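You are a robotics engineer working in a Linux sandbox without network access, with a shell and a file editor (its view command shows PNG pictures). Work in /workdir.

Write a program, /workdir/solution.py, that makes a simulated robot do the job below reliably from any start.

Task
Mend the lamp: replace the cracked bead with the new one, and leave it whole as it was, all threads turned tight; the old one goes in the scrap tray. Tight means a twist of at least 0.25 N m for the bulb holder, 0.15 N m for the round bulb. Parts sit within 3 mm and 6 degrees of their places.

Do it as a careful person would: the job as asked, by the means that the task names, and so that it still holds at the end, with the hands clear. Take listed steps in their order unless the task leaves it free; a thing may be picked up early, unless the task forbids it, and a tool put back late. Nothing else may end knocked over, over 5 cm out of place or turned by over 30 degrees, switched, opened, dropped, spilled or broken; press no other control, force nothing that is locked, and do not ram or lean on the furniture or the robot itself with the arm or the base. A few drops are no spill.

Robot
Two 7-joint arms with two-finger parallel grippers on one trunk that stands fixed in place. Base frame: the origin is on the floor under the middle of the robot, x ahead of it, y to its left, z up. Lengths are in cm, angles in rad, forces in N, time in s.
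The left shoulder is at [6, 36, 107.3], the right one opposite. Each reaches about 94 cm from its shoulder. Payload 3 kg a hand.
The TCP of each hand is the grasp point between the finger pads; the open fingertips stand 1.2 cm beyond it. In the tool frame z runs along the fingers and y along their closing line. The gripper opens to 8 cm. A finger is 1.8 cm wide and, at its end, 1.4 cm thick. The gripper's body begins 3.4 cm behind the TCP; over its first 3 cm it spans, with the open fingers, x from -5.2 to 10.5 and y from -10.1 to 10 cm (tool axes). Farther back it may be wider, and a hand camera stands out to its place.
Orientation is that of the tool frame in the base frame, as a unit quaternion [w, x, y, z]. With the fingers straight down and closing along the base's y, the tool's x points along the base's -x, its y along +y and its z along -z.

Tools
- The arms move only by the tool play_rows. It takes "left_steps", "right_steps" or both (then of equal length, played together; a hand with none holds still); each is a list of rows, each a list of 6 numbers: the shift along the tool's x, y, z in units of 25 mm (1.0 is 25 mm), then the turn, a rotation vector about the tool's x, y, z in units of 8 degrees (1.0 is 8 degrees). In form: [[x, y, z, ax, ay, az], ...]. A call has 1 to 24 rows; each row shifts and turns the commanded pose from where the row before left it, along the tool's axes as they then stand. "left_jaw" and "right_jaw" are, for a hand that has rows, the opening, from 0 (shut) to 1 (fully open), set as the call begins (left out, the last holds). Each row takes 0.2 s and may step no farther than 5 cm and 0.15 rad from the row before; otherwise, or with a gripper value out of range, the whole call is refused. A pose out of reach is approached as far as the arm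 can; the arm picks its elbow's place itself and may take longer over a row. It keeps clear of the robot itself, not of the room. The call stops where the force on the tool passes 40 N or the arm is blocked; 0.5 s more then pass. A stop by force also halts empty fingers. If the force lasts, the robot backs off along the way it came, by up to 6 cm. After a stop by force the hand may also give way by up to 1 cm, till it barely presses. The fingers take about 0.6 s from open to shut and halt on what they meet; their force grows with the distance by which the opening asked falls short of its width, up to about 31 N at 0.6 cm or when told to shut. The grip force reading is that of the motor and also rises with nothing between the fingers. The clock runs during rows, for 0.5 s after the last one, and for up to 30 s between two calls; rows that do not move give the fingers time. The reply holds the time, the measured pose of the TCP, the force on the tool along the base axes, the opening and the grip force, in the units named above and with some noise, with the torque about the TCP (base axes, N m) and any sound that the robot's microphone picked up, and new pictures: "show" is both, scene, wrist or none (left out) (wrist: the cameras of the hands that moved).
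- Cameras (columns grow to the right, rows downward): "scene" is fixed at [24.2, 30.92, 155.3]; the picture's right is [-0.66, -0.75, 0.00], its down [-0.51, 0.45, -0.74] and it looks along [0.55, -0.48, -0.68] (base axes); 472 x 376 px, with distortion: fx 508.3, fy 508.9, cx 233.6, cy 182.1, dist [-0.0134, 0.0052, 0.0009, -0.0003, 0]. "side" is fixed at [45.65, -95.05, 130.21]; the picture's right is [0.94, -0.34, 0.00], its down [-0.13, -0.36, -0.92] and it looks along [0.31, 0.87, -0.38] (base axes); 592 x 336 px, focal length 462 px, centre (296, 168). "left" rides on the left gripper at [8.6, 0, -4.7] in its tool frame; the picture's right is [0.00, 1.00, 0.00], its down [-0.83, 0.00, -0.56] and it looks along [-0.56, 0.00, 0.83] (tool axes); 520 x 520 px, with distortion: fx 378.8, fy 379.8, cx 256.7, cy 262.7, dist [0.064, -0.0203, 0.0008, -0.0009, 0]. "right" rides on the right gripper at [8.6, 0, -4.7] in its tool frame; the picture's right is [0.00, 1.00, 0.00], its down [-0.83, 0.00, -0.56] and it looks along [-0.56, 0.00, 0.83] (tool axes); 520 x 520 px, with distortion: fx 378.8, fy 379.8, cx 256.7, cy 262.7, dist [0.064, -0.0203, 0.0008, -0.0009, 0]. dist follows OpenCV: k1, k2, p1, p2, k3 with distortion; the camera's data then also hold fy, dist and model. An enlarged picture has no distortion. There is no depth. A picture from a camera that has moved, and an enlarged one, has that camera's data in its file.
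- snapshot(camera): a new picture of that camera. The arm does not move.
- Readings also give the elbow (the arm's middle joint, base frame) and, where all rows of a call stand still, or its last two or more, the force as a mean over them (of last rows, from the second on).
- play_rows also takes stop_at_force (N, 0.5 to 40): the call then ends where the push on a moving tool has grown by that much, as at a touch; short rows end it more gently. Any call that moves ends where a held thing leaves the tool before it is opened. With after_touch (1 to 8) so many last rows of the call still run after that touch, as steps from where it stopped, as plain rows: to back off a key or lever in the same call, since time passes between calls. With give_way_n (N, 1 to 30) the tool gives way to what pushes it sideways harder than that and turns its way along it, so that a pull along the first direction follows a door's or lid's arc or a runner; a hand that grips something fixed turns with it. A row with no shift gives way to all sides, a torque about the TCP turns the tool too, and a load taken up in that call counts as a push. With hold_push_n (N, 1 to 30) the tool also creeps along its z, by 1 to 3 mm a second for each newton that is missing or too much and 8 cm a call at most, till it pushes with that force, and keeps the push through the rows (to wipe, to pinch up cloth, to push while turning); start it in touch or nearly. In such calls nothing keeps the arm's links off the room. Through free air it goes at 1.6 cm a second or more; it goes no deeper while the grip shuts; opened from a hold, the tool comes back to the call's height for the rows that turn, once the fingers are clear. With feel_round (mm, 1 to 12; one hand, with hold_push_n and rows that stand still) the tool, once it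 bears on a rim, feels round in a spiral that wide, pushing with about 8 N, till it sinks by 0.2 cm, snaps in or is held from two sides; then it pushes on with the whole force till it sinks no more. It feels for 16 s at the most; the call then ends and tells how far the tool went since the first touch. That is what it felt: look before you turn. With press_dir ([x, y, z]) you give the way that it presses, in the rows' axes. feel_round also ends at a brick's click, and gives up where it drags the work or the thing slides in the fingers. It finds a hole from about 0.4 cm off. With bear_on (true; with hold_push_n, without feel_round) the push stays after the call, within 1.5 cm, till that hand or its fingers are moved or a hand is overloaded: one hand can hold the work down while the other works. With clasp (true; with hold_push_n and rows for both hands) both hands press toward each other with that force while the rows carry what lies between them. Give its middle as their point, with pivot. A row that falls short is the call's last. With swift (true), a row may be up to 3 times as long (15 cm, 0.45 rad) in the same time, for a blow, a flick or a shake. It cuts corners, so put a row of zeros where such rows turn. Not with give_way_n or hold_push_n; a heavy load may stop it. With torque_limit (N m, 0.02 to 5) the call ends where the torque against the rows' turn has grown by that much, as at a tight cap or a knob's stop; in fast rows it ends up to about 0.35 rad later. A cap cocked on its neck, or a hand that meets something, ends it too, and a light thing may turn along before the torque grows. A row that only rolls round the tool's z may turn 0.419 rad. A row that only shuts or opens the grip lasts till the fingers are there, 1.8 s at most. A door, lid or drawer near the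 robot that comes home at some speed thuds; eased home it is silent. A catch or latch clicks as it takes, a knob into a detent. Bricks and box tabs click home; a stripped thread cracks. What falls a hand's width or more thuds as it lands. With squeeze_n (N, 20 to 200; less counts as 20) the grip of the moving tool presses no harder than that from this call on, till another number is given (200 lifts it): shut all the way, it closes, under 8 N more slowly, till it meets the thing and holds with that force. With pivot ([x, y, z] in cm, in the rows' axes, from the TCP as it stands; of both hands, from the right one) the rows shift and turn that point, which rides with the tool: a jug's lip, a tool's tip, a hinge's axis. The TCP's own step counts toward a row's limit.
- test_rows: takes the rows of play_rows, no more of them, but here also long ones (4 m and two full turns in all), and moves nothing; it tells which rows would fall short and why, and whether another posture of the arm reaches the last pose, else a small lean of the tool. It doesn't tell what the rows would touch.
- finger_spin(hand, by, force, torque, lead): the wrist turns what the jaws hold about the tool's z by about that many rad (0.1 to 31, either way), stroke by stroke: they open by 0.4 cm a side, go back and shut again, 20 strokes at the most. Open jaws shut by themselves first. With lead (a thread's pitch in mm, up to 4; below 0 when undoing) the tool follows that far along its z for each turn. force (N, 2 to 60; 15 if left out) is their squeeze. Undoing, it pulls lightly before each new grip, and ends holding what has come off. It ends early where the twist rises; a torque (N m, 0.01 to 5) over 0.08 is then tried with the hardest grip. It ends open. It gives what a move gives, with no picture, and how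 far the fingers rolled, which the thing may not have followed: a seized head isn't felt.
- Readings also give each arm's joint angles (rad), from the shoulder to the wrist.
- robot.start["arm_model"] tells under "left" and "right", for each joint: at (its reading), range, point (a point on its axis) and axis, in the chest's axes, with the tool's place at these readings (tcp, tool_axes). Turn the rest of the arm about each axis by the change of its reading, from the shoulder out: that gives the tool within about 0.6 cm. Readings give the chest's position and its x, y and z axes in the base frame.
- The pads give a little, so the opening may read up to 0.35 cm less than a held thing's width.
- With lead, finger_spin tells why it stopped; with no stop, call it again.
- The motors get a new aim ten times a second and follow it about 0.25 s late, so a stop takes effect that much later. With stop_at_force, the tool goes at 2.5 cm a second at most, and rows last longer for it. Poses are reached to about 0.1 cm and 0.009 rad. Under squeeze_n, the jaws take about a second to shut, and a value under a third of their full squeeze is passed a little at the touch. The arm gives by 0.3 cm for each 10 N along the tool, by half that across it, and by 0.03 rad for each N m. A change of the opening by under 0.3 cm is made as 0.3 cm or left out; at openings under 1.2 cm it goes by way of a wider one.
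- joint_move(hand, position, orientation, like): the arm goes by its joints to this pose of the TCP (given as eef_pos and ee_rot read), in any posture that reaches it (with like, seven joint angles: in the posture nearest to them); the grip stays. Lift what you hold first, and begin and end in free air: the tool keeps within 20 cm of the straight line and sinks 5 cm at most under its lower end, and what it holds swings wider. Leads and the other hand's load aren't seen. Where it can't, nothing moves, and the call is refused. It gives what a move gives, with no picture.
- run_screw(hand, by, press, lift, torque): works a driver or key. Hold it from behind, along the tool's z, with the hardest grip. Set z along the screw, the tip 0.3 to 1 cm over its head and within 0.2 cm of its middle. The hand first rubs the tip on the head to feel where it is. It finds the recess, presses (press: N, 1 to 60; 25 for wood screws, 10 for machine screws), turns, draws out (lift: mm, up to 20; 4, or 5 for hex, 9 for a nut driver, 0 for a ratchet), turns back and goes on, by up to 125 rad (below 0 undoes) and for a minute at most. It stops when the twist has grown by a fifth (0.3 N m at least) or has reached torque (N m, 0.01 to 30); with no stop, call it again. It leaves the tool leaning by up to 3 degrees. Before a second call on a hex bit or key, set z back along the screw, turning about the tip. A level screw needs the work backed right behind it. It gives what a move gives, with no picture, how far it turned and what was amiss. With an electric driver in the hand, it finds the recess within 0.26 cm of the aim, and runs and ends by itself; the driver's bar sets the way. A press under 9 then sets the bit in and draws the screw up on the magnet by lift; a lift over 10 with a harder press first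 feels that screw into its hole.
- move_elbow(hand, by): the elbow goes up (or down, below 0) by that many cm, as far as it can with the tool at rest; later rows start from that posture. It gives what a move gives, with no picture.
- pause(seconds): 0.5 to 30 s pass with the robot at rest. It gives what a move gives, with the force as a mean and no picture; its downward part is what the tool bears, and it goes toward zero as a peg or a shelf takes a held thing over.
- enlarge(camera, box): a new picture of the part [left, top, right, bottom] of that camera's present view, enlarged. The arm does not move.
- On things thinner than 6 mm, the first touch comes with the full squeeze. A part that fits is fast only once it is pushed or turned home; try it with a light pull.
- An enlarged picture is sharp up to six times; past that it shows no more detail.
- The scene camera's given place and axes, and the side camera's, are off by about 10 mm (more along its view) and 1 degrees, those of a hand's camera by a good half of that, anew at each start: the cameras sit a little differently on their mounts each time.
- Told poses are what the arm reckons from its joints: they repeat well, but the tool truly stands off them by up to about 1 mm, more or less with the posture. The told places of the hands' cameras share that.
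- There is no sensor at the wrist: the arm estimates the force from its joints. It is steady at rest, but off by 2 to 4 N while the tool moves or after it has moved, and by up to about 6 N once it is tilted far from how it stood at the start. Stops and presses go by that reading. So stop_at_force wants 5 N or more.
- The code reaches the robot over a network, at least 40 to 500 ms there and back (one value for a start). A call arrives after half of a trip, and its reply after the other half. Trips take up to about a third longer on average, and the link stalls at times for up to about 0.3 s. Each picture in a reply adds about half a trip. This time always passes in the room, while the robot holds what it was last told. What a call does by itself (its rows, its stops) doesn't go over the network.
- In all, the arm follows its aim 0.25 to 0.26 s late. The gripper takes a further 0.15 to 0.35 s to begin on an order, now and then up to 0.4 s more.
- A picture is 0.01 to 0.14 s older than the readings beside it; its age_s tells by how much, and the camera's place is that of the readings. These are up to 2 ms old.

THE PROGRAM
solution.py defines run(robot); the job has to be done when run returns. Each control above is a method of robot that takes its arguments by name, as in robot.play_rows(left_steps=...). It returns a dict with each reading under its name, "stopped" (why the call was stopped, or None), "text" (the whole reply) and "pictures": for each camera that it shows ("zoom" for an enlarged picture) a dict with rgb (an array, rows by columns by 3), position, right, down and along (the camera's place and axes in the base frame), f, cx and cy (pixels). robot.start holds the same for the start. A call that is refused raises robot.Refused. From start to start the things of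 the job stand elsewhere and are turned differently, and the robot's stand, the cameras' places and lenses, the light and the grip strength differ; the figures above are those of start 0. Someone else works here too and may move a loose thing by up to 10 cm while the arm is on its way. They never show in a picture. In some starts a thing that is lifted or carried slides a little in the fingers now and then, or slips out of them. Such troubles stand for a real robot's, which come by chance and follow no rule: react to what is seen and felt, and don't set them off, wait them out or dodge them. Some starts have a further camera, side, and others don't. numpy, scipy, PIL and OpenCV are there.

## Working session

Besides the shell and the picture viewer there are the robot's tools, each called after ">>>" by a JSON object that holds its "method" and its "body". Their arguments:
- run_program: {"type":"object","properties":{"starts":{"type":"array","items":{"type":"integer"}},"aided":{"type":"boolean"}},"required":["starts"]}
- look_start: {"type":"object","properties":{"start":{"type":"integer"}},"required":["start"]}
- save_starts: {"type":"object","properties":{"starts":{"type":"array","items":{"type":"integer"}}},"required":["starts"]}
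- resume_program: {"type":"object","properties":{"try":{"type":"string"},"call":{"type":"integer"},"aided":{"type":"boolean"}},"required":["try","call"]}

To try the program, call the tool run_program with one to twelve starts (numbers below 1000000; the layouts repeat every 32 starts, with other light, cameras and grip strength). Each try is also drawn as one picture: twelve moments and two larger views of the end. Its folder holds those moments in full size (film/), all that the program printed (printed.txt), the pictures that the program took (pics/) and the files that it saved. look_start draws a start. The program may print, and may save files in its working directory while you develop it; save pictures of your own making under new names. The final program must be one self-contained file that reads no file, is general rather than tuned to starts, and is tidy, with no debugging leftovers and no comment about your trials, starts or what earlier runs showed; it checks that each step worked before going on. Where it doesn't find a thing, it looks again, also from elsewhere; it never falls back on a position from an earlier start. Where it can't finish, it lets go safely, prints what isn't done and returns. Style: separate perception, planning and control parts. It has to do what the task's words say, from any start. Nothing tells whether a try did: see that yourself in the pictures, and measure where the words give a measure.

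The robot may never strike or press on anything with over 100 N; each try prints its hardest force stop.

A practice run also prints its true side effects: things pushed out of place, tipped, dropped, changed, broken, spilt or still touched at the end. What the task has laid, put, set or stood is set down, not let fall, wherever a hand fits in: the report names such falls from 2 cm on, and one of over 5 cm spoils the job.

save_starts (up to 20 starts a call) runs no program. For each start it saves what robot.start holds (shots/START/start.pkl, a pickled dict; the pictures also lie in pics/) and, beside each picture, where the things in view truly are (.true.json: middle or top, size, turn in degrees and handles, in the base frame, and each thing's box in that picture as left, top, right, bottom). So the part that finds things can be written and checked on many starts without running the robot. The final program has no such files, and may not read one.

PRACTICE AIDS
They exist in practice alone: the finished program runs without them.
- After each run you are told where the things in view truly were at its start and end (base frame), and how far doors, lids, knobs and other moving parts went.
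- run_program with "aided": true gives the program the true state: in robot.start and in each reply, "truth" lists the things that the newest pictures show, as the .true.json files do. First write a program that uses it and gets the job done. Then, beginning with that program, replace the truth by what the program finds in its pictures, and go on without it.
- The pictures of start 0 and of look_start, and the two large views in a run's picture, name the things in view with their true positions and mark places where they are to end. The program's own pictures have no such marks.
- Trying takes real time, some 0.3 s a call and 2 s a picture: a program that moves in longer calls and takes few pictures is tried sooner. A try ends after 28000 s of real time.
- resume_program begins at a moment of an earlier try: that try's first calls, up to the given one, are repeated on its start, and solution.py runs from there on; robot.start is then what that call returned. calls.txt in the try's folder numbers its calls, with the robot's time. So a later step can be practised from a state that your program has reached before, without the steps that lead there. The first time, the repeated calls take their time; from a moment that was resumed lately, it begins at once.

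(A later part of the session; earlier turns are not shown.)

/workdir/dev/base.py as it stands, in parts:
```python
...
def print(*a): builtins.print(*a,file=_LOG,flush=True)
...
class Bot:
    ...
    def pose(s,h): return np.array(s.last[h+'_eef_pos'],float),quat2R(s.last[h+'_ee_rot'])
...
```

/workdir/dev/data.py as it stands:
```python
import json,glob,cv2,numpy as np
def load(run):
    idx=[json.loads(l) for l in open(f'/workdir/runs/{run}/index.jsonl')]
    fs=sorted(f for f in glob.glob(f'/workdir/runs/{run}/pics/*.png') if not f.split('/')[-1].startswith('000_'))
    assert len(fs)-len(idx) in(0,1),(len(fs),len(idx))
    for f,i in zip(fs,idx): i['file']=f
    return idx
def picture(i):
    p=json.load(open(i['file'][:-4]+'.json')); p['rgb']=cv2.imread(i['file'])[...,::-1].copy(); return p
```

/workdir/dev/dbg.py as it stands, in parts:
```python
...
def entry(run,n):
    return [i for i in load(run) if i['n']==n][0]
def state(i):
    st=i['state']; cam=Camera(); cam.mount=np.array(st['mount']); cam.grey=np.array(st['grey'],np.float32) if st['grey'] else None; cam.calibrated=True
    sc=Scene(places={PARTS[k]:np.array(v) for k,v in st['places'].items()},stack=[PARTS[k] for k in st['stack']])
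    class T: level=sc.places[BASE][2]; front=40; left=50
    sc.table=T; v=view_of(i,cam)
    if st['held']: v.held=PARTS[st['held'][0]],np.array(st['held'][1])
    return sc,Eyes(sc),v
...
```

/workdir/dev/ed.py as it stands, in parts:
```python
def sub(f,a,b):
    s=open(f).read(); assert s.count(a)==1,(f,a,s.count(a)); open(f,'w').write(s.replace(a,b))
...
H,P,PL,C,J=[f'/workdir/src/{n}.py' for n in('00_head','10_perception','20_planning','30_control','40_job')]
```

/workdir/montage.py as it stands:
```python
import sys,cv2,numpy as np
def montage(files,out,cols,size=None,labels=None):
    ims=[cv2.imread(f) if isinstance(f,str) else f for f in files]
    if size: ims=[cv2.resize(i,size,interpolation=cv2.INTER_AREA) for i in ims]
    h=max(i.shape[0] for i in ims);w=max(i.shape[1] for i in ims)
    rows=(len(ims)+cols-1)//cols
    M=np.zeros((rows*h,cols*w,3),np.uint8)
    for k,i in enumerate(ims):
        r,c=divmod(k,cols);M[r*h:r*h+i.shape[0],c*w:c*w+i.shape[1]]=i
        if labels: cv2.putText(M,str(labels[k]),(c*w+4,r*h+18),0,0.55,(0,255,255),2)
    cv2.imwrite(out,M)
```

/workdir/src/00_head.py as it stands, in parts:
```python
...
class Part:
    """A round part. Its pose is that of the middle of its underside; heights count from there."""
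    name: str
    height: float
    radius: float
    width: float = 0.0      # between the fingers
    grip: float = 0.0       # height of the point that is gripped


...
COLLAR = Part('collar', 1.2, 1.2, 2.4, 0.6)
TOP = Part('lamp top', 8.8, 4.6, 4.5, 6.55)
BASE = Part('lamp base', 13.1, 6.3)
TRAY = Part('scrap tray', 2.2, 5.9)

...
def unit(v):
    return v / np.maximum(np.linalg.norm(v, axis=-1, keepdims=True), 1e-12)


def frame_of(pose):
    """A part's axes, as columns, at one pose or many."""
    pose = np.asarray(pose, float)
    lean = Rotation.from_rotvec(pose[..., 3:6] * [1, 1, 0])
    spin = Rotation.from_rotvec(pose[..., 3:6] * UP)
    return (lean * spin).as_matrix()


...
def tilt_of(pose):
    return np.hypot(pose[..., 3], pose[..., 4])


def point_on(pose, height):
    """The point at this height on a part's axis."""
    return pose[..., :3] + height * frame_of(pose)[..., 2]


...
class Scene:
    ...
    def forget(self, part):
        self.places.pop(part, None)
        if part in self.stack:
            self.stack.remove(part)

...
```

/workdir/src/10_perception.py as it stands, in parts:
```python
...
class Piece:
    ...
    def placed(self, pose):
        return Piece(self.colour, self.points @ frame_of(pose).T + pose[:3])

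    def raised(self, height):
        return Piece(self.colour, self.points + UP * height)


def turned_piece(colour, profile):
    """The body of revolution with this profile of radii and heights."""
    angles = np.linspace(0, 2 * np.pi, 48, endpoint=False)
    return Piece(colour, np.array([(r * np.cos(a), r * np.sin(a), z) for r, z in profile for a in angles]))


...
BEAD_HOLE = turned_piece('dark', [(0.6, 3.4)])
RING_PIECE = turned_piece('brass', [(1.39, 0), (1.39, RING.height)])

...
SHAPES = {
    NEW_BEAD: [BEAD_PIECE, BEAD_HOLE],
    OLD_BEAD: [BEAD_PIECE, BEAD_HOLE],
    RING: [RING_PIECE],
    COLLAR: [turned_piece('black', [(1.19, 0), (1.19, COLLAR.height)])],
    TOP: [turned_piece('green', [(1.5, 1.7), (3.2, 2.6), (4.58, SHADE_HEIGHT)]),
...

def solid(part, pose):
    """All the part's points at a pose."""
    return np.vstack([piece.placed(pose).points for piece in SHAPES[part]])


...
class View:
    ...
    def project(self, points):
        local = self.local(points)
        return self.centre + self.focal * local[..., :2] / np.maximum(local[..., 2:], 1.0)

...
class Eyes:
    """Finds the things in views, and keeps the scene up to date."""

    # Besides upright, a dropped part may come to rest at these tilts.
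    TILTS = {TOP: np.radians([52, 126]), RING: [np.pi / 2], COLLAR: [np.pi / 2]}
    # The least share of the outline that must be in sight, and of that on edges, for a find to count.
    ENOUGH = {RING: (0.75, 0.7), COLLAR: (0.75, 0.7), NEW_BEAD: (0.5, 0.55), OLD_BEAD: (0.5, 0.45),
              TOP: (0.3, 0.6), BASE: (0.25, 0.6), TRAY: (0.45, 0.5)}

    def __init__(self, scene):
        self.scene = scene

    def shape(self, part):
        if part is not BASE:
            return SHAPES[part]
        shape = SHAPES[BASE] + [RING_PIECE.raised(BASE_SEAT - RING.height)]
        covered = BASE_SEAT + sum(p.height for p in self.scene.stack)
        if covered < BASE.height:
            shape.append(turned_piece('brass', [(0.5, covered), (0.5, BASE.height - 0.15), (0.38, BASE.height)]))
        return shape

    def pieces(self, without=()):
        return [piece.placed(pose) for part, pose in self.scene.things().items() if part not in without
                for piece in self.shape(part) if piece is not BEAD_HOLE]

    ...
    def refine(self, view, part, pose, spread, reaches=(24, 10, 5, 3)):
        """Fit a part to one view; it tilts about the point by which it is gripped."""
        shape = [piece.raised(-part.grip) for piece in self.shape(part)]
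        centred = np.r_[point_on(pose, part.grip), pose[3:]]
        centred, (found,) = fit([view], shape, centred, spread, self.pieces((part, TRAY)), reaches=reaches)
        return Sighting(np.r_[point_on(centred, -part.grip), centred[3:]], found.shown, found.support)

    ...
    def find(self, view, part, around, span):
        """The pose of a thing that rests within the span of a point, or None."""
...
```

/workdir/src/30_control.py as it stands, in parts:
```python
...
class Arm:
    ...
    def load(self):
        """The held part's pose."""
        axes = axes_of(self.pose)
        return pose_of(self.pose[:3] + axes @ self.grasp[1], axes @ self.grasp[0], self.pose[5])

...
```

```bash
cd /workdir && cat dev/hooks.py dev/dbg.py dev/mkdrop.py dev/drop.py; ls runs/025_start1 | head -20
```

```text
import builtins as _b, json as _json, functools as _ft, traceback as _tb, time as _time
np.set_printoptions(precision=2,suppress=True,linewidth=200)
_LOG=open('log.txt','w'); _IDX=open('index.jsonl','w')
TRUE_NAME={NEW_BEAD:'new bead',OLD_BEAD:'cracked bead',RING:'brass ring',COLLAR:'black collar',TOP:'bulb holder',BASE:'orange bead',TRAY:'scrap'}
def log(*a): _b.print(*a,file=_LOG,flush=True)
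class DEV:
    truth={}; label=[]; n=0; t=0; last={}; job=None; before=[]
def _fmt(a):
    if isinstance(a,Part): return a.name
    if isinstance(a,Arm): return a.side
    if isinstance(a,Plan): return f'Plan({a.pose} m{a.margin:.1f})'
    if isinstance(a,Sighting): return f'Sight({a.pose} shown {a.shown:.2f} sup {a.support:.2f})'
    if isinstance(a,View): return 'view'
    if isinstance(a,np.ndarray): return str(a) if a.size<10 else f'<{a.shape}>'
    if isinstance(a,(float,np.floating)): return '%.2f'%a
    if isinstance(a,(list,tuple,set)): return '('+', '.join(_fmt(x) for x in list(a)[:4])+')'
    return 'fn' if callable(a) else str(a)[:60]
def _truth(o):
    T=o.get('truth',[]); ob=[t for t in T if t['name']=='orange bead']
    if ob: DEV.truth['orange bead']=ob[0]
    for t in T:
        if t['name']=='brass ring' and ('orange bead' not in DEV.truth or abs(t['centre'][2]-80.1)<0.15 and apart(t['centre'],DEV.truth['orange bead']['centre'])<1): continue
        old=DEV.truth.get(t['name']); DEV.truth[t['name']]=t; c=lambda t:np.array(t.get('centre',t.get('top')))
        if old and t['name'] in('lamp leaflet','bulb stand','scrap') and np.linalg.norm(c(t)-c(old))>.25: log('   MOVED',t['name'],c(old),'->',c(t))
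def _true(part):
    t=DEV.truth.get(TRUE_NAME[part])
    if t is None: return None
    return np.array([*t['top'][:2],74.]) if part is TRAY else np.array([*t['centre'][:2],74.]) if part is BASE else np.array(t['centre'])
def _err(part,pose):
    t=_true(part)
    if t is None or pose is None: return ''
    return 'ERR %s tilt %d/%s'%(point_on(pose,0 if part in(TRAY,BASE) else 1.7 if part is TOP else part.height/2)-t,np.degrees(tilt_of(pose)),DEV.truth[TRUE_NAME[part]].get('tilt'))
class Spy:
    def __init__(s,r): s.r=r; s.start=r.start; s.Refused=r.Refused; _truth(r.start); DEV.last=r.start
    def __getattr__(s,name):
        f=getattr(s.r,name)
        def g(**k):
            for h in DEV.before: h(s.r,k)
            o=f(**k); DEV.n+=1; _truth(o)
            if 'right_eef_pos' in o:
                DEV.last=o; DEV.t=o['time']; h='left' if 'left_steps' in k or k.get('hand')=='left' else 'right'
                ex=[l for l in o['text'].split('\n') if not l.startswith(('left','right','chest','time','picture','Picture'))]
                now={t['name']:t for t in o.get('truth',[])}; hb=''
                if 'bulb holder' in now and 'marble lamp foot' in now and 87<now['bulb holder']['centre'][2]<89 and 92<o['right_eef_pos'][2]<94.5:
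                    hb=' foot %d hold %d z%.1f'%(now['marble lamp foot']['yaw'],(now['bulb holder']['yaw']-now['marble lamp foot']['yaw']+180)%360-180,now['bulb holder']['foot_top_z'][0])
                log(f"      [{DEV.n}] {DEV.t:.1f} {h[0]} n{len(k.get(h+'_steps',[]))}",' '.join(f'{a}={_fmt(b)}' for a,b in k.items() if 'steps' not in a),np.array(o[h+'_eef_pos']),'F',np.array(o.get(h+'_mean force',o[h+'_wrist_force'])).round(1),'M',o[h+'_moment'][2],'w',o[h+'_width'],'q4 %.2f q7 %.2f'%(o[h+'_joint angles'][3],o[h+'_joint angles'][6])+hb,*(e[:130] for e in ex if 'show' not in k))
            for cam,p in (o.get('pictures') or {}).items():
                J=DEV.job; a=getattr(J,cam) if cam in("left","right") else None
                _IDX.write(_json.dumps(dict(n=DEV.n,label=' / '.join(DEV.label),cam=cam,truth=DEV.truth,read={x:b for x,b in DEV.last.items() if x.startswith(('left','right'))},
                    state=dict(places={p.name:v.tolist() for p,v in J.scene.places.items()},stack=[p.name for p in J.scene.stack],held=a and a.held and [a.held.name,a.load().tolist()],mount=a and a.camera.mount.tolist(),grey=a and a.camera.grey is not None and a.camera.grey.tolist())))+'\n'); _IDX.flush()
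            return o
        return g
def _trace(cls,*names,quiet=False):
    for n in names:
        def wrap(f,n=n):
            @_ft.wraps(f)
            def g(self,*a,**k):
                head=' '.join([n,*map(_fmt,a)]); t=_time.process_time()
                if not quiet: log('>',head)
                DEV.label.append(' '.join([n,*(x.name for x in a if isinstance(x,Part))]))
                try: r=f(self,*a,**k)
                except Exception as e: log(f'! {n}',type(e).__name__,e); raise
                finally: DEV.label.pop()
                ex=''
                if n=='spot': ex=('ROD ' if a[1] in self.scene.stack else '')+f'{self.scene.place(a[1])} '+_err(a[1],self.scene.place(a[1]))
                if n=='in_hand': ex='shift %s '%(r-a[2])[:3]+_err(a[1],r)
                if n=='follow_base': ex=_err(BASE,self.scene.places[BASE])
                if n=='calibrate': ex=f'{a[0][0].camera.mount[:3]} {np.degrees(a[0][0].camera.mount[3:])} {a[0][0].camera.calibrated} '+_err(BASE,self.scene.places[BASE])
                if r is not None or quiet: log('<',head if quiet else n,'=',_fmt(r),ex,'cpu %.1f'%(_time.process_time()-t) if _time.process_time()-t>1 else '')
                return r
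            return g
        setattr(cls,n,wrap(getattr(cls,n)))
_trace(Job,'move_aside','scrap','mount','tighten','check')
_trace(Hands,'reach_for','take','lift','let_go','set_aside','discard','thread_on','put_on_rod','recover')
_trace(Thread,'holds','undo','do_up','turn_by_feel')
_trace(Workspace,'rest','look_at','locate','survey')
_trace(Eyes,'find_lamp','calibrate','spot','in_hand','follow_base',quiet=True)
_trace(Planner,'grip','mounting','setting_aside','discarding','vantage',quiet=True)
_init=Job.__init__
def _ji(s,r): _init(s,r); DEV.job=s
Job.__init__=_ji
_run=run
def run(robot):
    spy=Spy(robot)
    try:
        _run(spy); DEV.label=['end']; spy.snapshot(camera='scene')
        for n in [*TRUE_NAME.values(),'round bulb','marble lamp foot']:
            t=DEV.truth.get(n)
            if t: log('END',n,t.get('centre',t.get('top')),'tilt',t.get('tilt'),'yaw',t.get('yaw'))
    except Exception: log(_tb.format_exc()); _b.print(_tb.format_exc()[-600:])
# offline replay helper for new-format runs
from offp import *
def entry(run,n):
    return [i for i in load(run) if i['n']==n][0]
def state(i):
    st=i['state']; cam=Camera(); cam.mount=np.array(st['mount']); cam.grey=np.array(st['grey'],np.float32) if st['grey'] else None; cam.calibrated=True
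    sc=Scene(places={PARTS[k]:np.array(v) for k,v in st['places'].items()},stack=[PARTS[k] for k in st['stack']])
    class T: level=sc.places[BASE][2]; front=40; left=50
    sc.table=T; v=view_of(i,cam)
    if st['held']: v.held=PARTS[st['held'][0]],np.array(st['held'][1])
    return sc,Eyes(sc),v
def rebuild(run):
    """Job with the table map of a new-format run, and the places known at its end."""
    import os
    n=int(run.split('start')[1]); J=Job(FakeRobot(n)); f=f'/workdir/dev/cache_{run}.pkl'
    d=load(run)
    if not os.path.exists(f):
        S=[i for i in d if i['label'].startswith('survey')]; after=d[len(S)]
        sc,E,_=state(after); cam=_.camera
        V=[view_of(i,cam) for i in S]; E.map_table(V)
        pickle.dump((sc.table.__dict__,{p.name:v for p,v in sc.places.items()}),open(f,'wb'))
    t,pl=pickle.load(open(f,'rb')); T=TableMap.__new__(TableMap); T.__dict__=t
    J.scene.table=T; J.scene.places={PARTS[k]:v for k,v in pl.items()}
    return J,d
def fp(p): return '%s m%.1f'%(np.r_[p.pose[:3].round(1),np.degrees(p.pose[3:]).round(0)],p.margin)
import pickle,sys,json
S=json.loads(sys.argv[1]); M={}
for n,v in S.items():
    st=pickle.load(open(f'/workdir/shots/{int(n)%32}/start.pkl','rb')); M[int(n)]=(list(st['right_eef_pos'])+list(st['left_eef_pos']),v)
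open('/workdir/dev/drop.py','w').write('SCEN=%r\n'%M+'''
def _dropper(r,k,state={}):
    if 'mine' not in state:
        here=np.r_[r.start['right_eef_pos'],r.start['left_eef_pos']]
        n=min(SCEN,key=lambda n:np.abs(np.array(SCEN[n][0])-here).sum()); state['mine']=list(SCEN[n][1]); log('SCENARIO',n,state['mine'],np.abs(np.array(SCEN[n][0])-here).sum())
    J=DEV.job
    if J is None or not state['mine']: return
    a=J.space.active; name,label,frac=state['mine'][0]; key=a.side+'_steps'; rows=k.get(key)
    if not a.held or a.held.name!=name or DEV.label[-1].split()[0]!=label or not rows or len(rows)<6: return
    state['mine'].pop(0); n=min(int(frac*len(rows)),len(rows)-1)
    if n: r.play_rows(**{key:rows[:n]})
    o=r.play_rows(**{key:(rows[n:n+3]+[[0]*6]*3)[:3],a.side+'_jaw':(a.width+1.2)/8})
    log('DROPPED',name,label,o[a.side+'_eef_pos'],[l for l in o['text'].split('\\n') if 'heard' in l])
    k[key]=(rows[n+3:]+[[0]*6]*4)[:24]; k[a.side+'_jaw']=0.
DEV.before.append(_dropper)
''')
SCEN={0: ([47.68, -39.12, 119.29, 33.42, 2.86, 117.2], [['lamp top', 'set_aside', 0.55]]), 2: ([44.57, -26.73, 118.66, 54.34, 15.32, 110.87], [['lamp top', 'set_aside', 0.0]]), 5: ([43.36, -30.61, 113.49, 47.49, 9.75, 116.47], [['lamp top', 'put_on_rod', 0.5]]), 6: ([45.66, -39.02, 118.33, 40.74, 5.16, 110.97], [['collar', 'set_aside', 0.4], ['ring', 'put_on_rod', 0.6]]), 9: ([40.69, -48.57, 117.05, 53.16, 3.5, 117.88], [['ring', 'set_aside', 0.35], ['collar', 'put_on_rod', 0.6]]), 10: ([60.05, -32.44, 110.07, 61.98, 12.33, 117.56], [['cracked bead', 'discard', 0.4], ['new bead', 'put_on_rod', 0.6]]), 11: ([56.43, -40.89, 111.49, 33.36, 3.61, 114.21], [['collar', 'lift', 0.5], ['ring', 'lift', 0.9], ['cracked bead', 'lift', 0.5]]), 12: ([61.24, -31.58, 112.53, 46.15, 14.94, 113.23],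 [['new bead', 'put_on_rod', 0.8], ['ring', 'put_on_rod', 0.8]]), 29: ([42.36, -29.36, 115.55, 47.25, 11.07, 110.79], [['collar', 'set_aside', 0.25], ['cracked bead', 'discard', 0.8]]), 30: ([44.13, -26.46, 110.93, 54.72, 22.27, 114.72], [['ring', 'set_aside', 0.25], ['collar', 'put_on_rod', 0.8]]), 1: ([57.45, -14.15, 111.44, 44.78, 18.7, 112.3], [['lamp top', 'put_on_rod', 0.75]]), 13: ([51.07, -44.3, 115.47, 59.87, 9.07, 116.16], [['lamp top', 'lift', 0.5], ['new bead', 'thread_on', 0.0]])}

def _dropper(r,k,state={}):
    if 'mine' not in state:
        here=np.r_[r.start['right_eef_pos'],r.start['left_eef_pos']]
        n=min(SCEN,key=lambda n:np.abs(np.array(SCEN[n][0])-here).sum()); state['mine']=list(SCEN[n][1]); log('SCENARIO',n,state['mine'],np.abs(np.array(SCEN[n][0])-here).sum())
    J=DEV.job
    if J is None or not state['mine']: return
    a=J.space.active; name,label,frac=state['mine'][0]; key=a.side+'_steps'; rows=k.get(key)
    if not a.held or a.held.name!=name or DEV.label[-1].split()[0]!=label or not rows or len(rows)<6: return
    state['mine'].pop(0); n=min(int(frac*len(rows)),len(rows)-1)
    if n: r.play_rows(**{key:rows[:n]})
    o=r.play_rows(**{key:(rows[n:n+3]+[[0]*6]*3)[:3],a.side+'_jaw':(a.width+1.2)/8})
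    log('DROPPED',name,label,o[a.side+'_eef_pos'],[l for l in o['text'].split('\n') if 'heard' in l])
    k[key]=(rows[n+3:]+[[0]*6]*4)[:24]; k[a.side+'_jaw']=0.
DEV.before.append(_dropper)
calls.txt
film
film.png
index.jsonl
log.txt
pics
printed.txt
solution.py
```

```bash
cd /workdir && cat dev/d1.py dev/offp.py dev/q3.py; cat runs/025_start1/printed.txt | head -30; tail -1 runs/025_start1/index.jsonl | cut -c1-3000
```

```text
from dbg import *
run,n,part=sys.argv[1],int(sys.argv[2]),PARTS[sys.argv[3]]
i=entry(run,n); sc,E,v=state(i); t=true(i,part); 
s=E.refine(v,part,t,[1.5,1.5,.04,0,0,0]); print(s, E.looks_right(v,part,s.pose), E.on_table(v,part,point_on(s.pose,part.height/2)))
key=SHAPES[part][0]; print(blobs(v,key,74+key.points[:,2].mean(),t,3,v.clear()))
im=show(v,[p.placed(s.pose) for p in SHAPES[part]],1,v.bare_table>0)
cv2.imwrite('/workdir/view/d1.png',np.hstack([im,cv2.imread(i['file'])]))
# offline: planner on real surveys
import sys,pickle,time; sys.path.insert(0,'/workdir/dev'); sys.path.insert(0,'/workdir')
from off import *
exec(''.join(open('/workdir/src/'+f).read() for f in('20_planning.py','30_control.py','40_job.py')))
class FakeRobot:
    class Refused(Exception): pass
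    def __init__(s,n): s.start=pickle.load(open(f'/workdir/shots/{n}/start.pkl','rb'))
def put(arm,pose):
    for p in np.linspace(arm.aim,pose,30): 
        j,short=arm.model.follow(arm.joints[None],p[None]); arm.joints=j[0]
    arm.aim=np.array(pose,float); arm.pose=arm.aim.copy(); return short
def setup(r):
    n=int(r.split('start')[1]); J=Job(FakeRobot(n)); sc,E=J.scene,J.space.eyes; cam=J.right.camera
    d=load(r); C=[i for i in d if i['label'] in('overview','calib')]; V=[view_of(i,cam) for i in C]
    assert E.find_lamp(V[:2])
    for k in (3,len(V)): E.calibrate(V[:k],1.5)
    E.map_table(V)
    for part in (TRAY,NEW_BEAD):
        ok=any(E.spot(v,part,sc.places[BASE]) for v in V[::-1])
        print(r,part.name,ok,ok and (sc.places[part]-true(C[-1],part))[:3])
    E.map_table(V)
    return n,sc,cam
if __name__=='__main__':
    pickle.dump({r:setup(r) for r in RUNS},open('/workdir/dev/setup.pkl','wb'))
PARTS={p.name:p for p in TRUE_NAME}
def job_of(r,S={}):
    if not S: S.update(pickle.load(open('/workdir/dev/setup.pkl','rb')))
    n,sc,cam=S[r]; J=Job(FakeRobot(n)); J.scene.table=sc.table; J.scene.places={PARTS[p.name]:v.copy() for p,v in sc.places.items()}; J.scene.stack=[PARTS[p.name] for p in sc.stack]; J.right.camera=cam
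    return J
def why(P,arm,goal,opening,without=()):
    model, fingers = arm.model, finger_balls(opening); goals=goal[None]
    corners = [np.broadcast_to(p, goals.shape) for p in [arm.aim, *P.route(arm, goals), goals]]
    joints = np.tile(arm.joints, (len(goals), 1)); out=[]
    for leg, steps in enumerate((6, 12, 4, 3)):
        for share in np.arange(1, steps + 1) / steps:
            joints, short = model.follow(joints, corners[leg] + share * (corners[leg + 1] - corners[leg]))
        centres, radii = model.balls(joints, fingers); c = (P.distance(centres, without) - radii)[0]; n=len(fingers)
        above = (centres[..., 2] - radii - P.scene.table.level)[0]
        lim=np.minimum(joints - model.limits[:, 0], model.limits[:, 1] - joints)[0]
        k=n+c[n:].argmin()
        out.append('leg%d fing %.1f body %.1f(#%d %s) above %.1f q4 %.2f lim %.2f(%d) short %.2f'%(leg,c[:n].min()*4,c[k],k-n,centres[0,k].round(0),above[n:].min()+.7,joints[0,3],lim.min(),lim.argmin()+1,short[0]))
    return '\n      '.join(out[2:])
from dbg import *
for r in (31,27,4,8,24,3,7,16):
    J,d=rebuild(f'023_start{r}'); sc=J.scene; P=J.planner; R,L=J.right,J.left
    put(R,upright([*sc.places[BASE][:2],102],1)); out=[]
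    for part in (TOP,COLLAR,RING):
        R.hold(part,shifted(upright(R.pose[:3]),-part.grip*UP)); p=P.setting_aside(R,[R]); sc.forget(part); sc.places[part]=upright([*p.pose[:2],74]); out.append('%s m%.1f'%(p.pose[:2].round(0),p.margin))
    R.held=None; sc.stack=[]; put(L,upright([36,45,113])); L.resting=True
    print(r,'lamp',sc.places[BASE][:2].round(0),*out,'| bead R %.1f Rrod %.1f L %.1f tray R %.1f L %.1f'%(P.grip(R,NEW_BEAD).margin,P.grip(R,NEW_BEAD,True).margin,P.grip(L,NEW_BEAD).margin,P.discarding(R).margin,P.discarding(L).margin))
Trouble with putting the lamp top on: the lamp top slipped out of the fingers.
Trouble in recovering: the lamp top is nowhere to be seen.
Trouble with putting the lamp top on: there is no room to take the lamp top.
Trouble with putting the lamp top on: there is no room to take the lamp top.
Trouble with putting the lamp top on: there is no room to take the lamp top.
Trouble with putting the lamp top on: there is no room to take the lamp top.
The lamp is not mended: the work stopped at putting the lamp top on.
{"n": 352, "label": "end", "cam": "scene", "truth": {"orange bead": {"name": "orange bead", "centre": [68.3, 3.6, 77.9], "size": [4.6, 4.6, 3.4], "yaw": -98.0, "tilt": 0, "foot_top_z": [76.2, 79.6]}, "marble lamp foot": {"name": "marble lamp foot", "centre": [68.5, 3.6, 80.5], "size": [12.0, 12.4, 13.1], "yaw": -98.0, "tilt": 0, "foot_top_z": [74.0, 87.1]}, "new bead": {"name": "new bead", "centre": [68.4, 3.6, 82.3], "size": [4.6, 4.6, 3.4], "yaw": 167.0, "tilt": 0, "foot_top_z": [80.6, 84.0]}, "brass ring": {"name": "brass ring", "centre": [68.4, 3.6, 84.5], "size": [2.8, 2.7, 1.0], "yaw": 138.0, "tilt": 0, "foot_top_z": [84.0, 85.0]}, "black collar": {"name": "black collar", "centre": [68.3, 3.6, 85.6], "size": [2.4, 2.3,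 1.2], "yaw": -95.0, "tilt": 0, "foot_top_z": [85.0, 86.2]}, "green enamel shade": {"name": "green enamel shade", "centre": [74.2, -15.5, 77.7], "size": [9.2, 9.0, 2.4], "yaw": -148.0, "tilt": 141, "foot_top_z": [73.0, 82.5]}, "bulb holder": {"name": "bulb holder", "centre": [74.5, -17.0, 79.1], "size": [3.8, 3.8, 3.4], "yaw": -171.0, "tilt": 126, "foot_top_z": [76.4, 81.7]}, "round bulb": {"name": "round bulb", "centre": [73.9, -14.1, 76.9], "size": [4.5, 4.5, 6.9], "yaw": -171.0, "tilt": 126, "foot_top_z": [73.0, 80.9]}, "cracked bead": {"name": "cracked bead", "centre": [83.4, 13.6, 76.1], "size": [4.6, 4.6, 3.4], "yaw": -9.0, "tilt": 0, "foot_top_z": [74.4, 77.8]}, "scrap": {"name": "scrap", "top": [82.4, 12.7, 74.4], "size": [8.9, 7.9], "yaw": -86.0}, "drying tea towel": {"name": "drying tea towel", "centre": [72.0, 54.1, 95.2], "corners": [[72.9, 65.7, 104.6], [71.0, 66.1, 102.6], [71.1, 43.0, 90.2], [73.4, 41.6, 88.9]], "top_z": 106.1, "own_corners": [[73.3, 41.8, 85.4], [73.2, 64.2, 85.2], [71.4, 65.7, 84.1], [71.3, 43.3, 83.9]], "lies_open": 0.05}, "bulb stand": {"name": "bulb stand", "centre": [80.0, -13.0, 75.0], "size": [4.4, 4.4, 2.0], "yaw": -90.0, "tilt": 0, "foot_top_z": [74.0, 76.0]}, "silver valve": {"name": "silver valve", "centre": [80.2, -41.3, 79.1], "size": [4.0, 4.0, 8.7], "yaw": -90.0, "tilt": 0, "foot_top_z": [74.8, 83.5]}, "scrap tray": {"name": "scrap tray", "centre": [82.4, 12.7, 75.1], "size": [9.5, 8.5, 2.2], "yaw": -86.0, "tilt": 0, "foot_top_z": [74.0, 76.2]}, "lamp leaflet": {"name": "lamp leaflet", "centre": [100.4, -3.7, 87.3], "size": [42.0, 19.3, 26.5], "yaw": -96.0, "tilt": 0, "foot_top_z": [74.0, 100.5]}, "orange valve": {"name": "orange valve", "centre": [87.4, -31.4, 79.1], "size": [4.0, 4.0, 8.7], "yaw": -90.0, "tilt": 0, "foot_top_z":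 [74.8, 83.5]}, "valve block": {"name": "valve block", "centre": [83.8, -38.0, 74.8], "size": [18.4, 12.4, 1.6], "yaw": -90.0, "tilt": 0, "foot_top_z": [74.0, 75.6]}, "clothes airer": {"name": "clothes airer", "centre": [85.0, 55.0, 64.9], "size": [61.9, 49.9, 129.8], "yaw": 90.0, "tilt": 0, "foot_top_z": [0.0, 129.8], "handles": [[106.2, 55.0, 128.9]]}}, "read": {"left_eef_pos": [36.05, 45.02, 113.38], "left_ee_rot": [-0.001, 0.0, 1.0, 0.001], "left_wri
```

```bash
cd /workdir && cat > dev/ft.py <<'E'
import json,sys,numpy as np
for r in sys.argv[1:]:
    last=None
    for l in open(f'/workdir/runs/{r}/index.jsonl'):
        i=json.loads(l); T=i['truth']
        if 'bulb holder' not in T or 'green enamel shade' not in T or 'round bulb' not in T: continue
        h,s,b=(T[k] for k in('bulb holder','green enamel shade','round bulb'))
        if h['tilt']>20 and not i['state']['held']:
            key=(tuple(h['centre']),h['tilt'],s['tilt'])
            if key!=last:
                H,S,B=(np.array(x['centre']) for x in(h,s,b)); ax=(B-H)/np.linalg.norm(B-H)
                print(r,i['n'],i['label'][-30:],'tilts',h['tilt'],s['tilt'],b['tilt'],'H',H,'S-H',(S-H).round(1),'B-H',(B-H).round(1),'tilt',np.degrees(np.arccos(ax[2])).round())
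            last=key
E
python dev/ft.py 025_start0 025_start1 025_start2 025_start5 025_start13; cat runs/025_start{0,2,5,13}/printed.txt | cut -c1-130
```

```text
025_start0 127 recover / locate lamp top tilts 61 51 61 H [ 70.2 -29.9  75.9] S-H [-0.1 -1.3  0.8] B-H [-0.3 -3.2  1.8] tilt 61.0
025_start0 314 ide / let_go / locate lamp top tilts 60 51 60 H [ 63.3 -35.2  75.9] S-H [1.3 0.  0.8] B-H [3.2 0.  1.9] tilt 59.0
025_start1 286 recover / locate lamp top tilts 126 141 126 H [ 74.5 -17.   79.1] S-H [-0.3  1.5 -1.4] B-H [-0.6  2.9 -2.2] tilt 127.0
025_start2 132 recover / locate lamp top tilts 134 140 134 H [69.8 -8.1 79.7] S-H [-1.9 -0.3 -1.9] B-H [-2.6 -0.3 -2.6] tilt 135.0
Trouble with taking the lamp top off: the lamp top slipped out of the fingers.
Trouble with putting the ring on: the fingers missed the ring.
Trouble with putting the lamp top on: something is in the way wherever the lamp top is to stand.
Trouble with putting the lamp top on: the fingers did not get round the lamp top.
The lamp is mended, tight to 0.55 N m, and the cracked bead is in the scrap tray.
Trouble with taking the lamp top off: the lamp top slipped out of the fingers.
Trouble with putting the lamp top on: there is no room to take the lamp top.
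Trouble in recovering: the lamp top is nowhere to be seen.
Trouble with putting the lamp top on: the lamp top is nowhere to be seen.
Trouble in recovering: the lamp top is nowhere to be seen.
Trouble with putting the lamp top on: there is no room to take the lamp top.
Trouble in recovering: the lamp top is nowhere to be seen.
Trouble with putting the lamp top on: there is no room to take the lamp top.
Trouble in recovering: the lamp top is nowhere to be seen.
Trouble with putting the lamp top on: the lamp top is nowhere to be seen.
Trouble with putting the lamp top on: there is no room to take the lamp top.
Trouble in recovering: the lamp top is nowhere to be seen.
The lamp is not mended: the work stopped at finding the lamp top.
Trouble with putting the lamp top on: the lamp top slipped out of the fingers.
The lamp is mended, tight to 0.53 N m, and the cracked bead is in the scrap tray.
The lamp is mended, tight to 0.57 N m, and the cracked bead is in the scrap tray.
```

```bash
cd /workdir && grep -l "slipped out" runs/0{1,2}*_start*/printed.txt | grep -v 025_ | while read f; do echo "$f: $(grep -h 'slipped out' $f | sed 's/.*: the//' | tr '\n' ' ')"; done; ls -d runs/0{1,2}*_start* | wc -l; ls runs | sed 's/_.*//' | sort | uniq -c | tr '\n' ' '
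```

```text
runs/020_start1/printed.txt:  ring slipped out of the fingers 
runs/020_start11/printed.txt:  cracked bead slipped out of the fingers 
runs/020_start3/printed.txt:  lamp top slipped out of the fingers 
runs/020_start5/printed.txt:  ring slipped out of the fingers 
runs/020_start9/printed.txt:  cracked bead slipped out of the fingers 
runs/024_start18/printed.txt:  collar slipped out of the fingers. 
65
      1 003       1 004       4 005       1 006       1 007       2 008       2 009       2 010       1 011       1 012       1 013       2 014       1 015       1 016       3 017       1 018       1 019      12 020       2 021       1 022      12 023      12 024      12 025 
```

```bash
cd /workdir && cat dev/off.py | head -60; cat > dev/mont.py <<'E'
from dbg import *
ims=[]
for a in sys.argv[1:]:
    r,n=a.split(':'); i=entry(r,int(n)); ims.append(cv2.imread(i['file']))
cv2.imwrite('/workdir/view/m.png',np.hstack(ims))
E
cd dev && python mont.py 025_start0:127 025_start1:286 025_start2:132
```

```text
# offline helpers round the real perception code
import sys,pickle; sys.path.insert(0,'/workdir/dev'); sys.path.insert(0,'/workdir')
exec(''.join(open('/workdir/src/'+f).read() for f in('00_head.py','10_perception.py')))
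from data import *
from montage import montage
np.set_printoptions(precision=2,suppress=True,linewidth=200)
TRUE_NAME={NEW_BEAD:'new bead',OLD_BEAD:'cracked bead',RING:'brass ring',COLLAR:'black collar',TOP:'bulb holder',BASE:'orange bead',TRAY:'scrap'}
def true(i,part):
    t=i['truth'].get(TRUE_NAME[part])
    if t is None: return None
    if part is TRAY: return np.array([*t['top'][:2],74.,0,0,np.radians(t['yaw'])])
    if part is BASE: return upright([*t['centre'][:2],74.])
    return upright(np.array(t['centre'])-UP*t['size'][2]/2)
_a=np.arctan2(.5615,.8275); CAM=np.array([[0,1,0],[-np.cos(_a),0,-np.sin(_a)],[-np.sin(_a),0,np.cos(_a)]]).T
def view_of(i,cam):
    p=picture(i); A=np.array([p['right'],p['down'],p['along']]).T@CAM.T
    A=Rotation.from_matrix(A).as_matrix()
    return View(cam,p,pose_of(np.array(p['position'])-A@[8.6,0,-4.7],A@FINGERS_DOWN),i['read'][i['cam']+'_width'])
def show(view,pieces,scale=1,tint=None):
    im=np.clip(view.rgb[...,::-1]*120,0,255).astype(np.uint8); im[view.clear()==0]//=2
    if tint is not None: im[tint,1]=np.minimum(im[tint,1].astype(int)+60,255)
    im=cv2.resize(im,None,fx=scale,fy=scale,interpolation=cv2.INTER_CUBIC)
    for p in pieces:
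        for q in view.outline(p)[1]:
            if np.abs(q).max()<2000: cv2.circle(im,tuple(int(x) for x in(q*scale+(scale-1)/2)*8),8,(0,255,255),-1,cv2.LINE_AA,3)
    return im
RUNS=['019_start0']+[f'020_start{s}' for s in range(1,13)]
```

View /workdir/view/m.png

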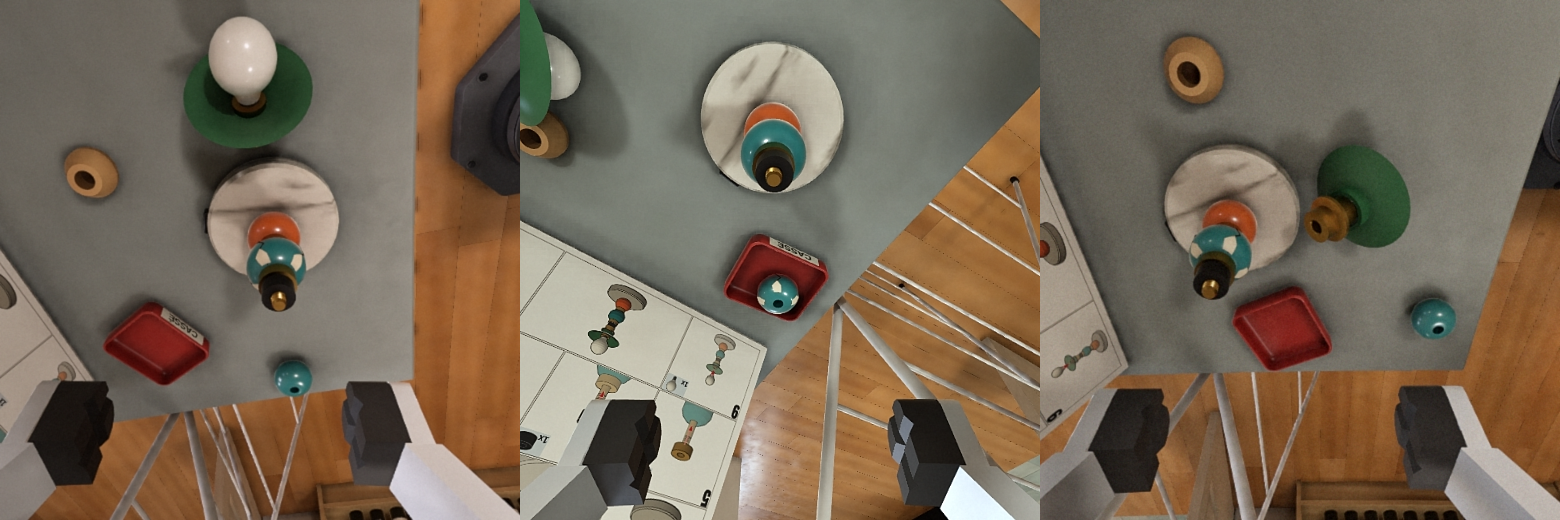

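```bash
cd /workdir/dev && cat > z1.py <<'E'
from dbg import *
ims=[]
for r in ('025_start1','025_start2'):
    d=[i for i in load(r) if i['cam']=='right' and i['truth']['bulb holder']['tilt']>100] if 1 else 0
    out=[]
    for i in d:
        if not i['state']['mount']: continue
        sc,E,v=state(i); H=np.array(i['truth']['bulb holder']['centre']); p=v.project(H); dist=np.linalg.norm(H-v.position)
        if 70<p[0]<450 and 70<p[1]<400: out.append((dist,i['n'],p,v))
    out.sort(key=lambda o:o[0]); print(r,len(d),[(o[1],round(o[0])) for o in out][:30])
    for dist,n,p,v in out[:12:3]:
        h=int(2600/dist); im=np.clip(v.rgb[...,::-1]*130,0,255).astype(np.uint8)
        ims.append(cv2.warpAffine(im,np.array([[150/h,0,150-150/h*p[0]],[0,150/h,150-150/h*p[1]]]),(300,300),flags=cv2.INTER_CUBIC))
while len(ims)%4: ims.append(ims[0]*0)
cv2.imwrite('/workdir/view/m.png',np.vstack([np.hstack(ims[k:k+4]) for k in range(0,len(ims),4)]))
E
sed -i "s/i\['truth'\]\['bulb holder'\]\['tilt'\]>100/i['truth'].get('bulb holder',{}).get('tilt',0)>100/" z1.py; python z1.py
```

```text
025_start1 30 [(339, 21), (317, 21), (305, 21), (341, 22), (307, 23), (344, 25), (310, 26), (337, 34), (303, 34), (349, 36), (319, 38), (320, 38)]
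025_start2 197 [(538, 12), (396, 12), (317, 12), (467, 12), (230, 18), (200, 21), (375, 22), (292, 22), (446, 22), (517, 22), (418, 22), (339, 22), (560, 22), (624, 22), (489, 22), (596, 22), (308, 22), (153, 22), (533, 23), (391, 23), (462, 23), (136, 24), (221, 25), (286, 25), (590, 25), (511, 25), (412, 25), (618, 25), (554, 25), (483, 25)]
```

View /workdir/view/m.png

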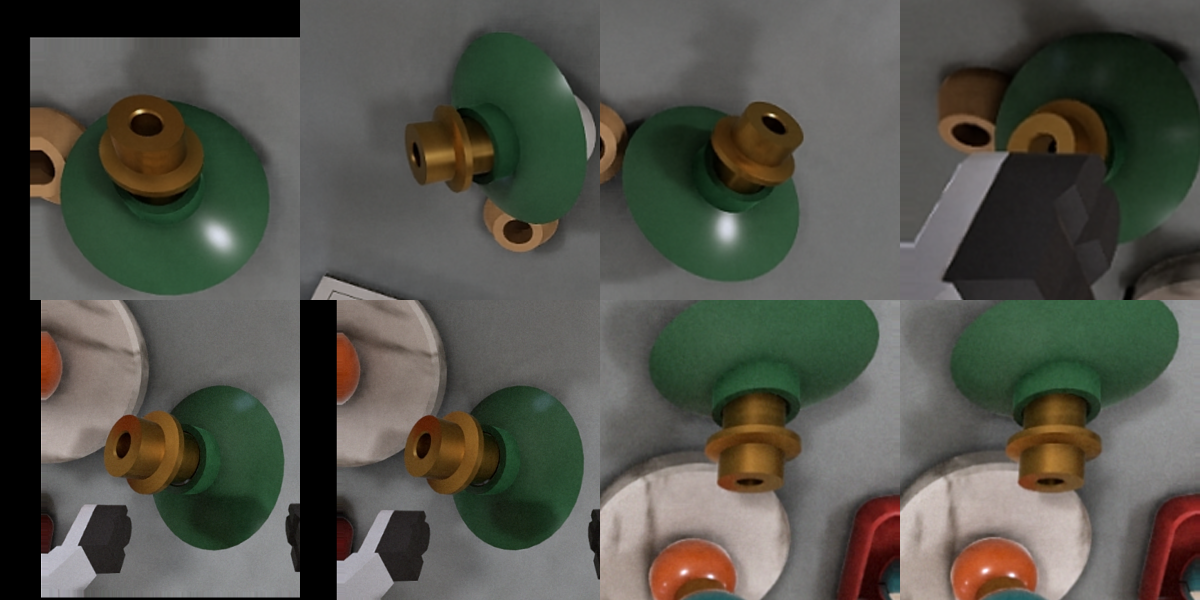

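```bash
cd /workdir && cat dev/ed.py; mkdir -p bak && cp -r src bak/src_ctx7_start && grep -n "SHAPES\[\|is TOP\|is not TOP\|is not part\|is part" src/*.py | cut -c1-170
```

```text
def sub(f,a,b):
    s=open(f).read(); assert s.count(a)==1,(f,a,s.count(a)); open(f,'w').write(s.replace(a,b))
def between(f,a,b,new):
    s=open(f).read(); assert s.count(a)==1,(a,s.count(a)); i=s.index(a); j=s.index(b,i+1); open(f,'w').write(s[:i]+new+s[j:])
H,P,PL,C,J=[f'/workdir/src/{n}.py' for n in('00_head','10_perception','20_planning','30_control','40_job')]
src/00_head.py:131:        """Where this part sits on the rod, or where the next one will."""
src/10_perception.py:69:    return np.vstack([piece.placed(pose).points for piece in SHAPES[part]])
src/10_perception.py:342:            return SHAPES[part]
src/10_perception.py:343:        shape = SHAPES[BASE] + [RING_PIECE.raised(BASE_SEAT - RING.height)]
src/10_perception.py:357:            shape = shape + [piece.raised(height) for piece in SHAPES[part] if piece is not BEAD_HOLE]
src/10_perception.py:408:        key, *rest = (piece.placed(pose) for piece in SHAPES[part])
src/10_perception.py:430:        aside = point - SHAPES[part][0].placed(pose).points.mean(0)
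src/10_perception.py:435:        key, level = SHAPES[part][0], self.scene.table.level
src/10_perception.py:452:        if part is TOP:
src/10_perception.py:474:        below = [p for p in scene.stack if p is not part]
src/10_perception.py:485:        spread = [0.06, 0.06, 0.5, 0.04, 0.04, 0] if part is TOP else [0.15, 0.15, 0.5, 0, 0, 0]
src/20_planning.py:131:                for piece in SHAPES[part]:
src/20_planning.py:200:        poses[..., :3] = point_on(place, part.grip) - axes_of(poses)[..., 2] * (-0.3 if part is TOP else 0.5)
src/20_planning.py:239:        usable = (np.abs(poses[:, 5] - arm.heading(place)) < 3.5) & (askew < (1.2 if part is TOP else 2.2))
src/20_planning.py:240:        usable &= (afterwards > (-0.7 if part is TOP else -0.45)) & (afterwards < 0.9)
src/40_job.py:52:            view.foreground += [piece.placed(arm.load()) for piece in SHAPES[arm.held]]
src/40_job.py:262:        if part is TOP and part in scene.stack:
src/40_job.py:326:                return arm.held is not TOP or self.thread.catch(unloaded)
src/40_job.py:340:        if part is not TOP:
```

```bash
cd /workdir/dev && cat > e1.py <<'E'
from ed import *
sub(H,'''    """A round part. Its pose is that of the middle of its underside; heights count from there."""
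    name: str
    height: float
    radius: float
    width: float = 0.0      # between the fingers
    grip: float = 0.0       # height of the point that is gripped
''','''    """A round part. Its pose is that of the middle of its underside; heights count from there."""
    name: str
    height: float
    radius: float
    width: float = field(default=0.0, compare=False)    # between the fingers
    grip: float = field(default=0.0, compare=False)     # height of the point that is gripped
''')
sub(H,'''TOP = Part('lamp top', 8.8, 4.6, 4.5, 6.55)
''','''TOP = Part('lamp top', 8.8, 4.6, 4.5, 6.55)
TOP_BY_HOLDER = replace(TOP, width=2.6, grip=0.2)       # the same part, as it is taken when it lies on its bulb
''')
sub(H,'''def point_on(pose, height):''','''def fallen(pose):
    return tilt_of(pose) > 0.4


def upturned(pose):
    return tilt_of(pose) > np.pi / 2


def point_on(pose, height):''')
sub(P,'''def solid(part, pose):
    """All the part's points at a pose."""
    return np.vstack([piece.placed(pose).points for piece in SHAPES[part]])
''','''def shape_of(part, pose):
    """The part's pieces in its own frame. The shade is loose: on a fallen top it is cocked and nearer the bulb."""
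    if part != TOP or not fallen(pose):
        return SHAPES[part]
    shade, *rest = SHAPES[TOP]
    slid, cocked = (1.2, 0.17) if upturned(pose) else (0.4, -0.17)
    lean, middle = cocked * unit(pose[3:] * [1, 1, 0]) @ frame_of(pose), shade.points[:, 2].mean()
    return [shade.raised(-middle).placed(np.r_[0, 0, middle + slid, lean[:2], 0]), *rest, FLANGE]


def pieces_of(part, pose):
    return [piece.placed(pose) for piece in shape_of(part, pose)]


def solid(part, pose):
    return np.vstack([piece.points for piece in pieces_of(part, pose)])
''')
sub(P,'''RING_PIECE = turned_piece''','''FLANGE = turned_piece('brass', [(1.9, 1.3), (1.9, 1.65)])
RING_PIECE = turned_piece''')
sub(P,'''    def shape(self, part):
        if part is not BASE:
            return SHAPES[part]
''','''    def shape(self, part, pose=None):
        if part is not BASE:
            return shape_of(part, pose)
''')
sub(P,"for piece in self.shape(part) if piece is not BEAD_HOLE]","for piece in self.shape(part, pose) if piece is not BEAD_HOLE]")
sub(P,"shape = [piece.raised(-part.grip) for piece in self.shape(part)]","shape = [piece.raised(-part.grip) for piece in self.shape(part, pose)]")
sub(P,"key, *rest = (piece.placed(pose) for piece in SHAPES[part])","key, *rest = pieces_of(part, pose)")
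sub(P,"aside = point - SHAPES[part][0].placed(pose).points.mean(0)","aside = point - pieces_of(part, pose)[0].points.mean(0)")
sub(P,"np.radians([52, 126])","np.radians([61, 130])")
sub(PL,'''                for piece in SHAPES[part]:
                    points = piece.placed(pose).points
''','''                for points in (piece.points for piece in pieces_of(part, pose)):
''')
sub(J,"view.foreground += [piece.placed(arm.load()) for piece in SHAPES[arm.held]]","view.foreground += pieces_of(arm.held, arm.load())")
E
python e1.py && cat > z2.py <<'E'
from dbg import *
import time
for r,lo in (('025_start0',40),('025_start1',100),('025_start2',100)):
    d=[i for i in load(r) if i['cam']=='right' and i['truth'].get('bulb holder',{}).get('tilt',0)>lo and i['state']['mount'] and not i['state']['held']]
    seen=set(); k=0
    for i in d:
        key=tuple(np.round(i['read']['right_eef_pos']).astype(int)//2)
        if key in seen: continue
        seen.add(key)
        sc,E,v=state(i); H,B=(np.array(i['truth'][n]['centre']) for n in('bulb holder','round bulb')); ax=unit(B-H); p=v.project(H); dist=np.linalg.norm(H-v.position)
        if not(60<p[0]<460 and 60<p[1]<400) or dist<15 or np.linalg.norm(H-np.array(d[0]['truth']['bulb holder']['centre']))>25: continue
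        k+=1
        if k>12: break
        sc.forget(TOP); t=time.time(); pose=E.find(v,TOP,H,3)
        if pose is None: print(r,i['n'],'d%.0f'%dist,'none'); continue
        s=E.refine(v,TOP,pose,[.01]*3+[0]*3,(3,))
        g=0.2 if lo>90 else 6.55
        print(r,i['n'],'d%.0f'%dist,'shown %.2f sup %.2f'%(s.shown,s.support),'grip err',point_on(pose,g)-(H+(g-1.7)*ax),'tilt %.0f'%np.degrees(tilt_of(pose)),'ang err %.0f'%np.degrees(np.arccos(frame_of(pose)[:,2]@ax)),'t%.1f'%(time.time()-t))
E
python z2.py
```

```text
025_start0 127 d31 shown 0.62 sup 0.93 grip err [ 0.02 -0.15  0.15] tilt 61 ang err 0 t1.4
025_start0 129 d23 none
025_start0 199 d22 none
025_start0 254 d17 shown 0.61 sup 0.80 grip err [ 0.06 -0.06  0.01] tilt 61 ang err 0 t1.5
025_start0 316 d29 none
025_start0 318 d30 shown 0.67 sup 0.79 grip err [ 0.05 -0.04  0.01] tilt 60 ang err 1 t1.4
025_start0 321 d30 shown 0.68 sup 0.74 grip err [ 0.08 -0.17  0.01] tilt 59 ang err 0 t1.4
025_start0 331 d27 none
025_start0 333 d25 shown 0.60 sup 0.96 grip err [ 0.03 -0.08  0.01] tilt 61 ang err 2 t1.4
025_start0 338 d31 none
025_start0 340 d30 none
025_start0 347 d30 shown 0.70 sup 0.64 grip err [ 0.05 -0.14 -0.01] tilt 60 ang err 1 t1.3
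025_start1 303 d34 none
025_start1 305 d21 none
025_start1 307 d23 none
025_start1 310 d26 shown 0.63 sup 0.62 grip err [ 0.09 -0.13  0.45] tilt 132 ang err 6 t1.5
025_start1 317 d21 none
025_start1 319 d38 none
025_start1 344 d25 none
025_start1 349 d36 shown 0.31 sup 0.82 grip err [-0.54 -0.31  0.34] tilt 132 ang err 5 t1.4
025_start2 132 d30 none
025_start2 134 d27 shown 0.73 sup 0.63 grip err [-0.2   0.09 -0.28] tilt 134 ang err 1 t1.5
025_start2 136 d24 shown 0.63 sup 0.71 grip err [-0.19 -0.03 -0.53] tilt 130 ang err 4 t1.5
025_start2 139 d31 none
025_start2 145 d27 none
025_start2 147 d25 none
025_start2 149 d32 none
025_start2 151 d28 none
025_start2 153 d22 none
025_start2 230 d18 none
025_start2 273 d27 shown 0.74 sup 0.61 grip err [-0.2   0.08 -0.27] tilt 134 ang err 1 t1.5
025_start2 275 d27 none
```

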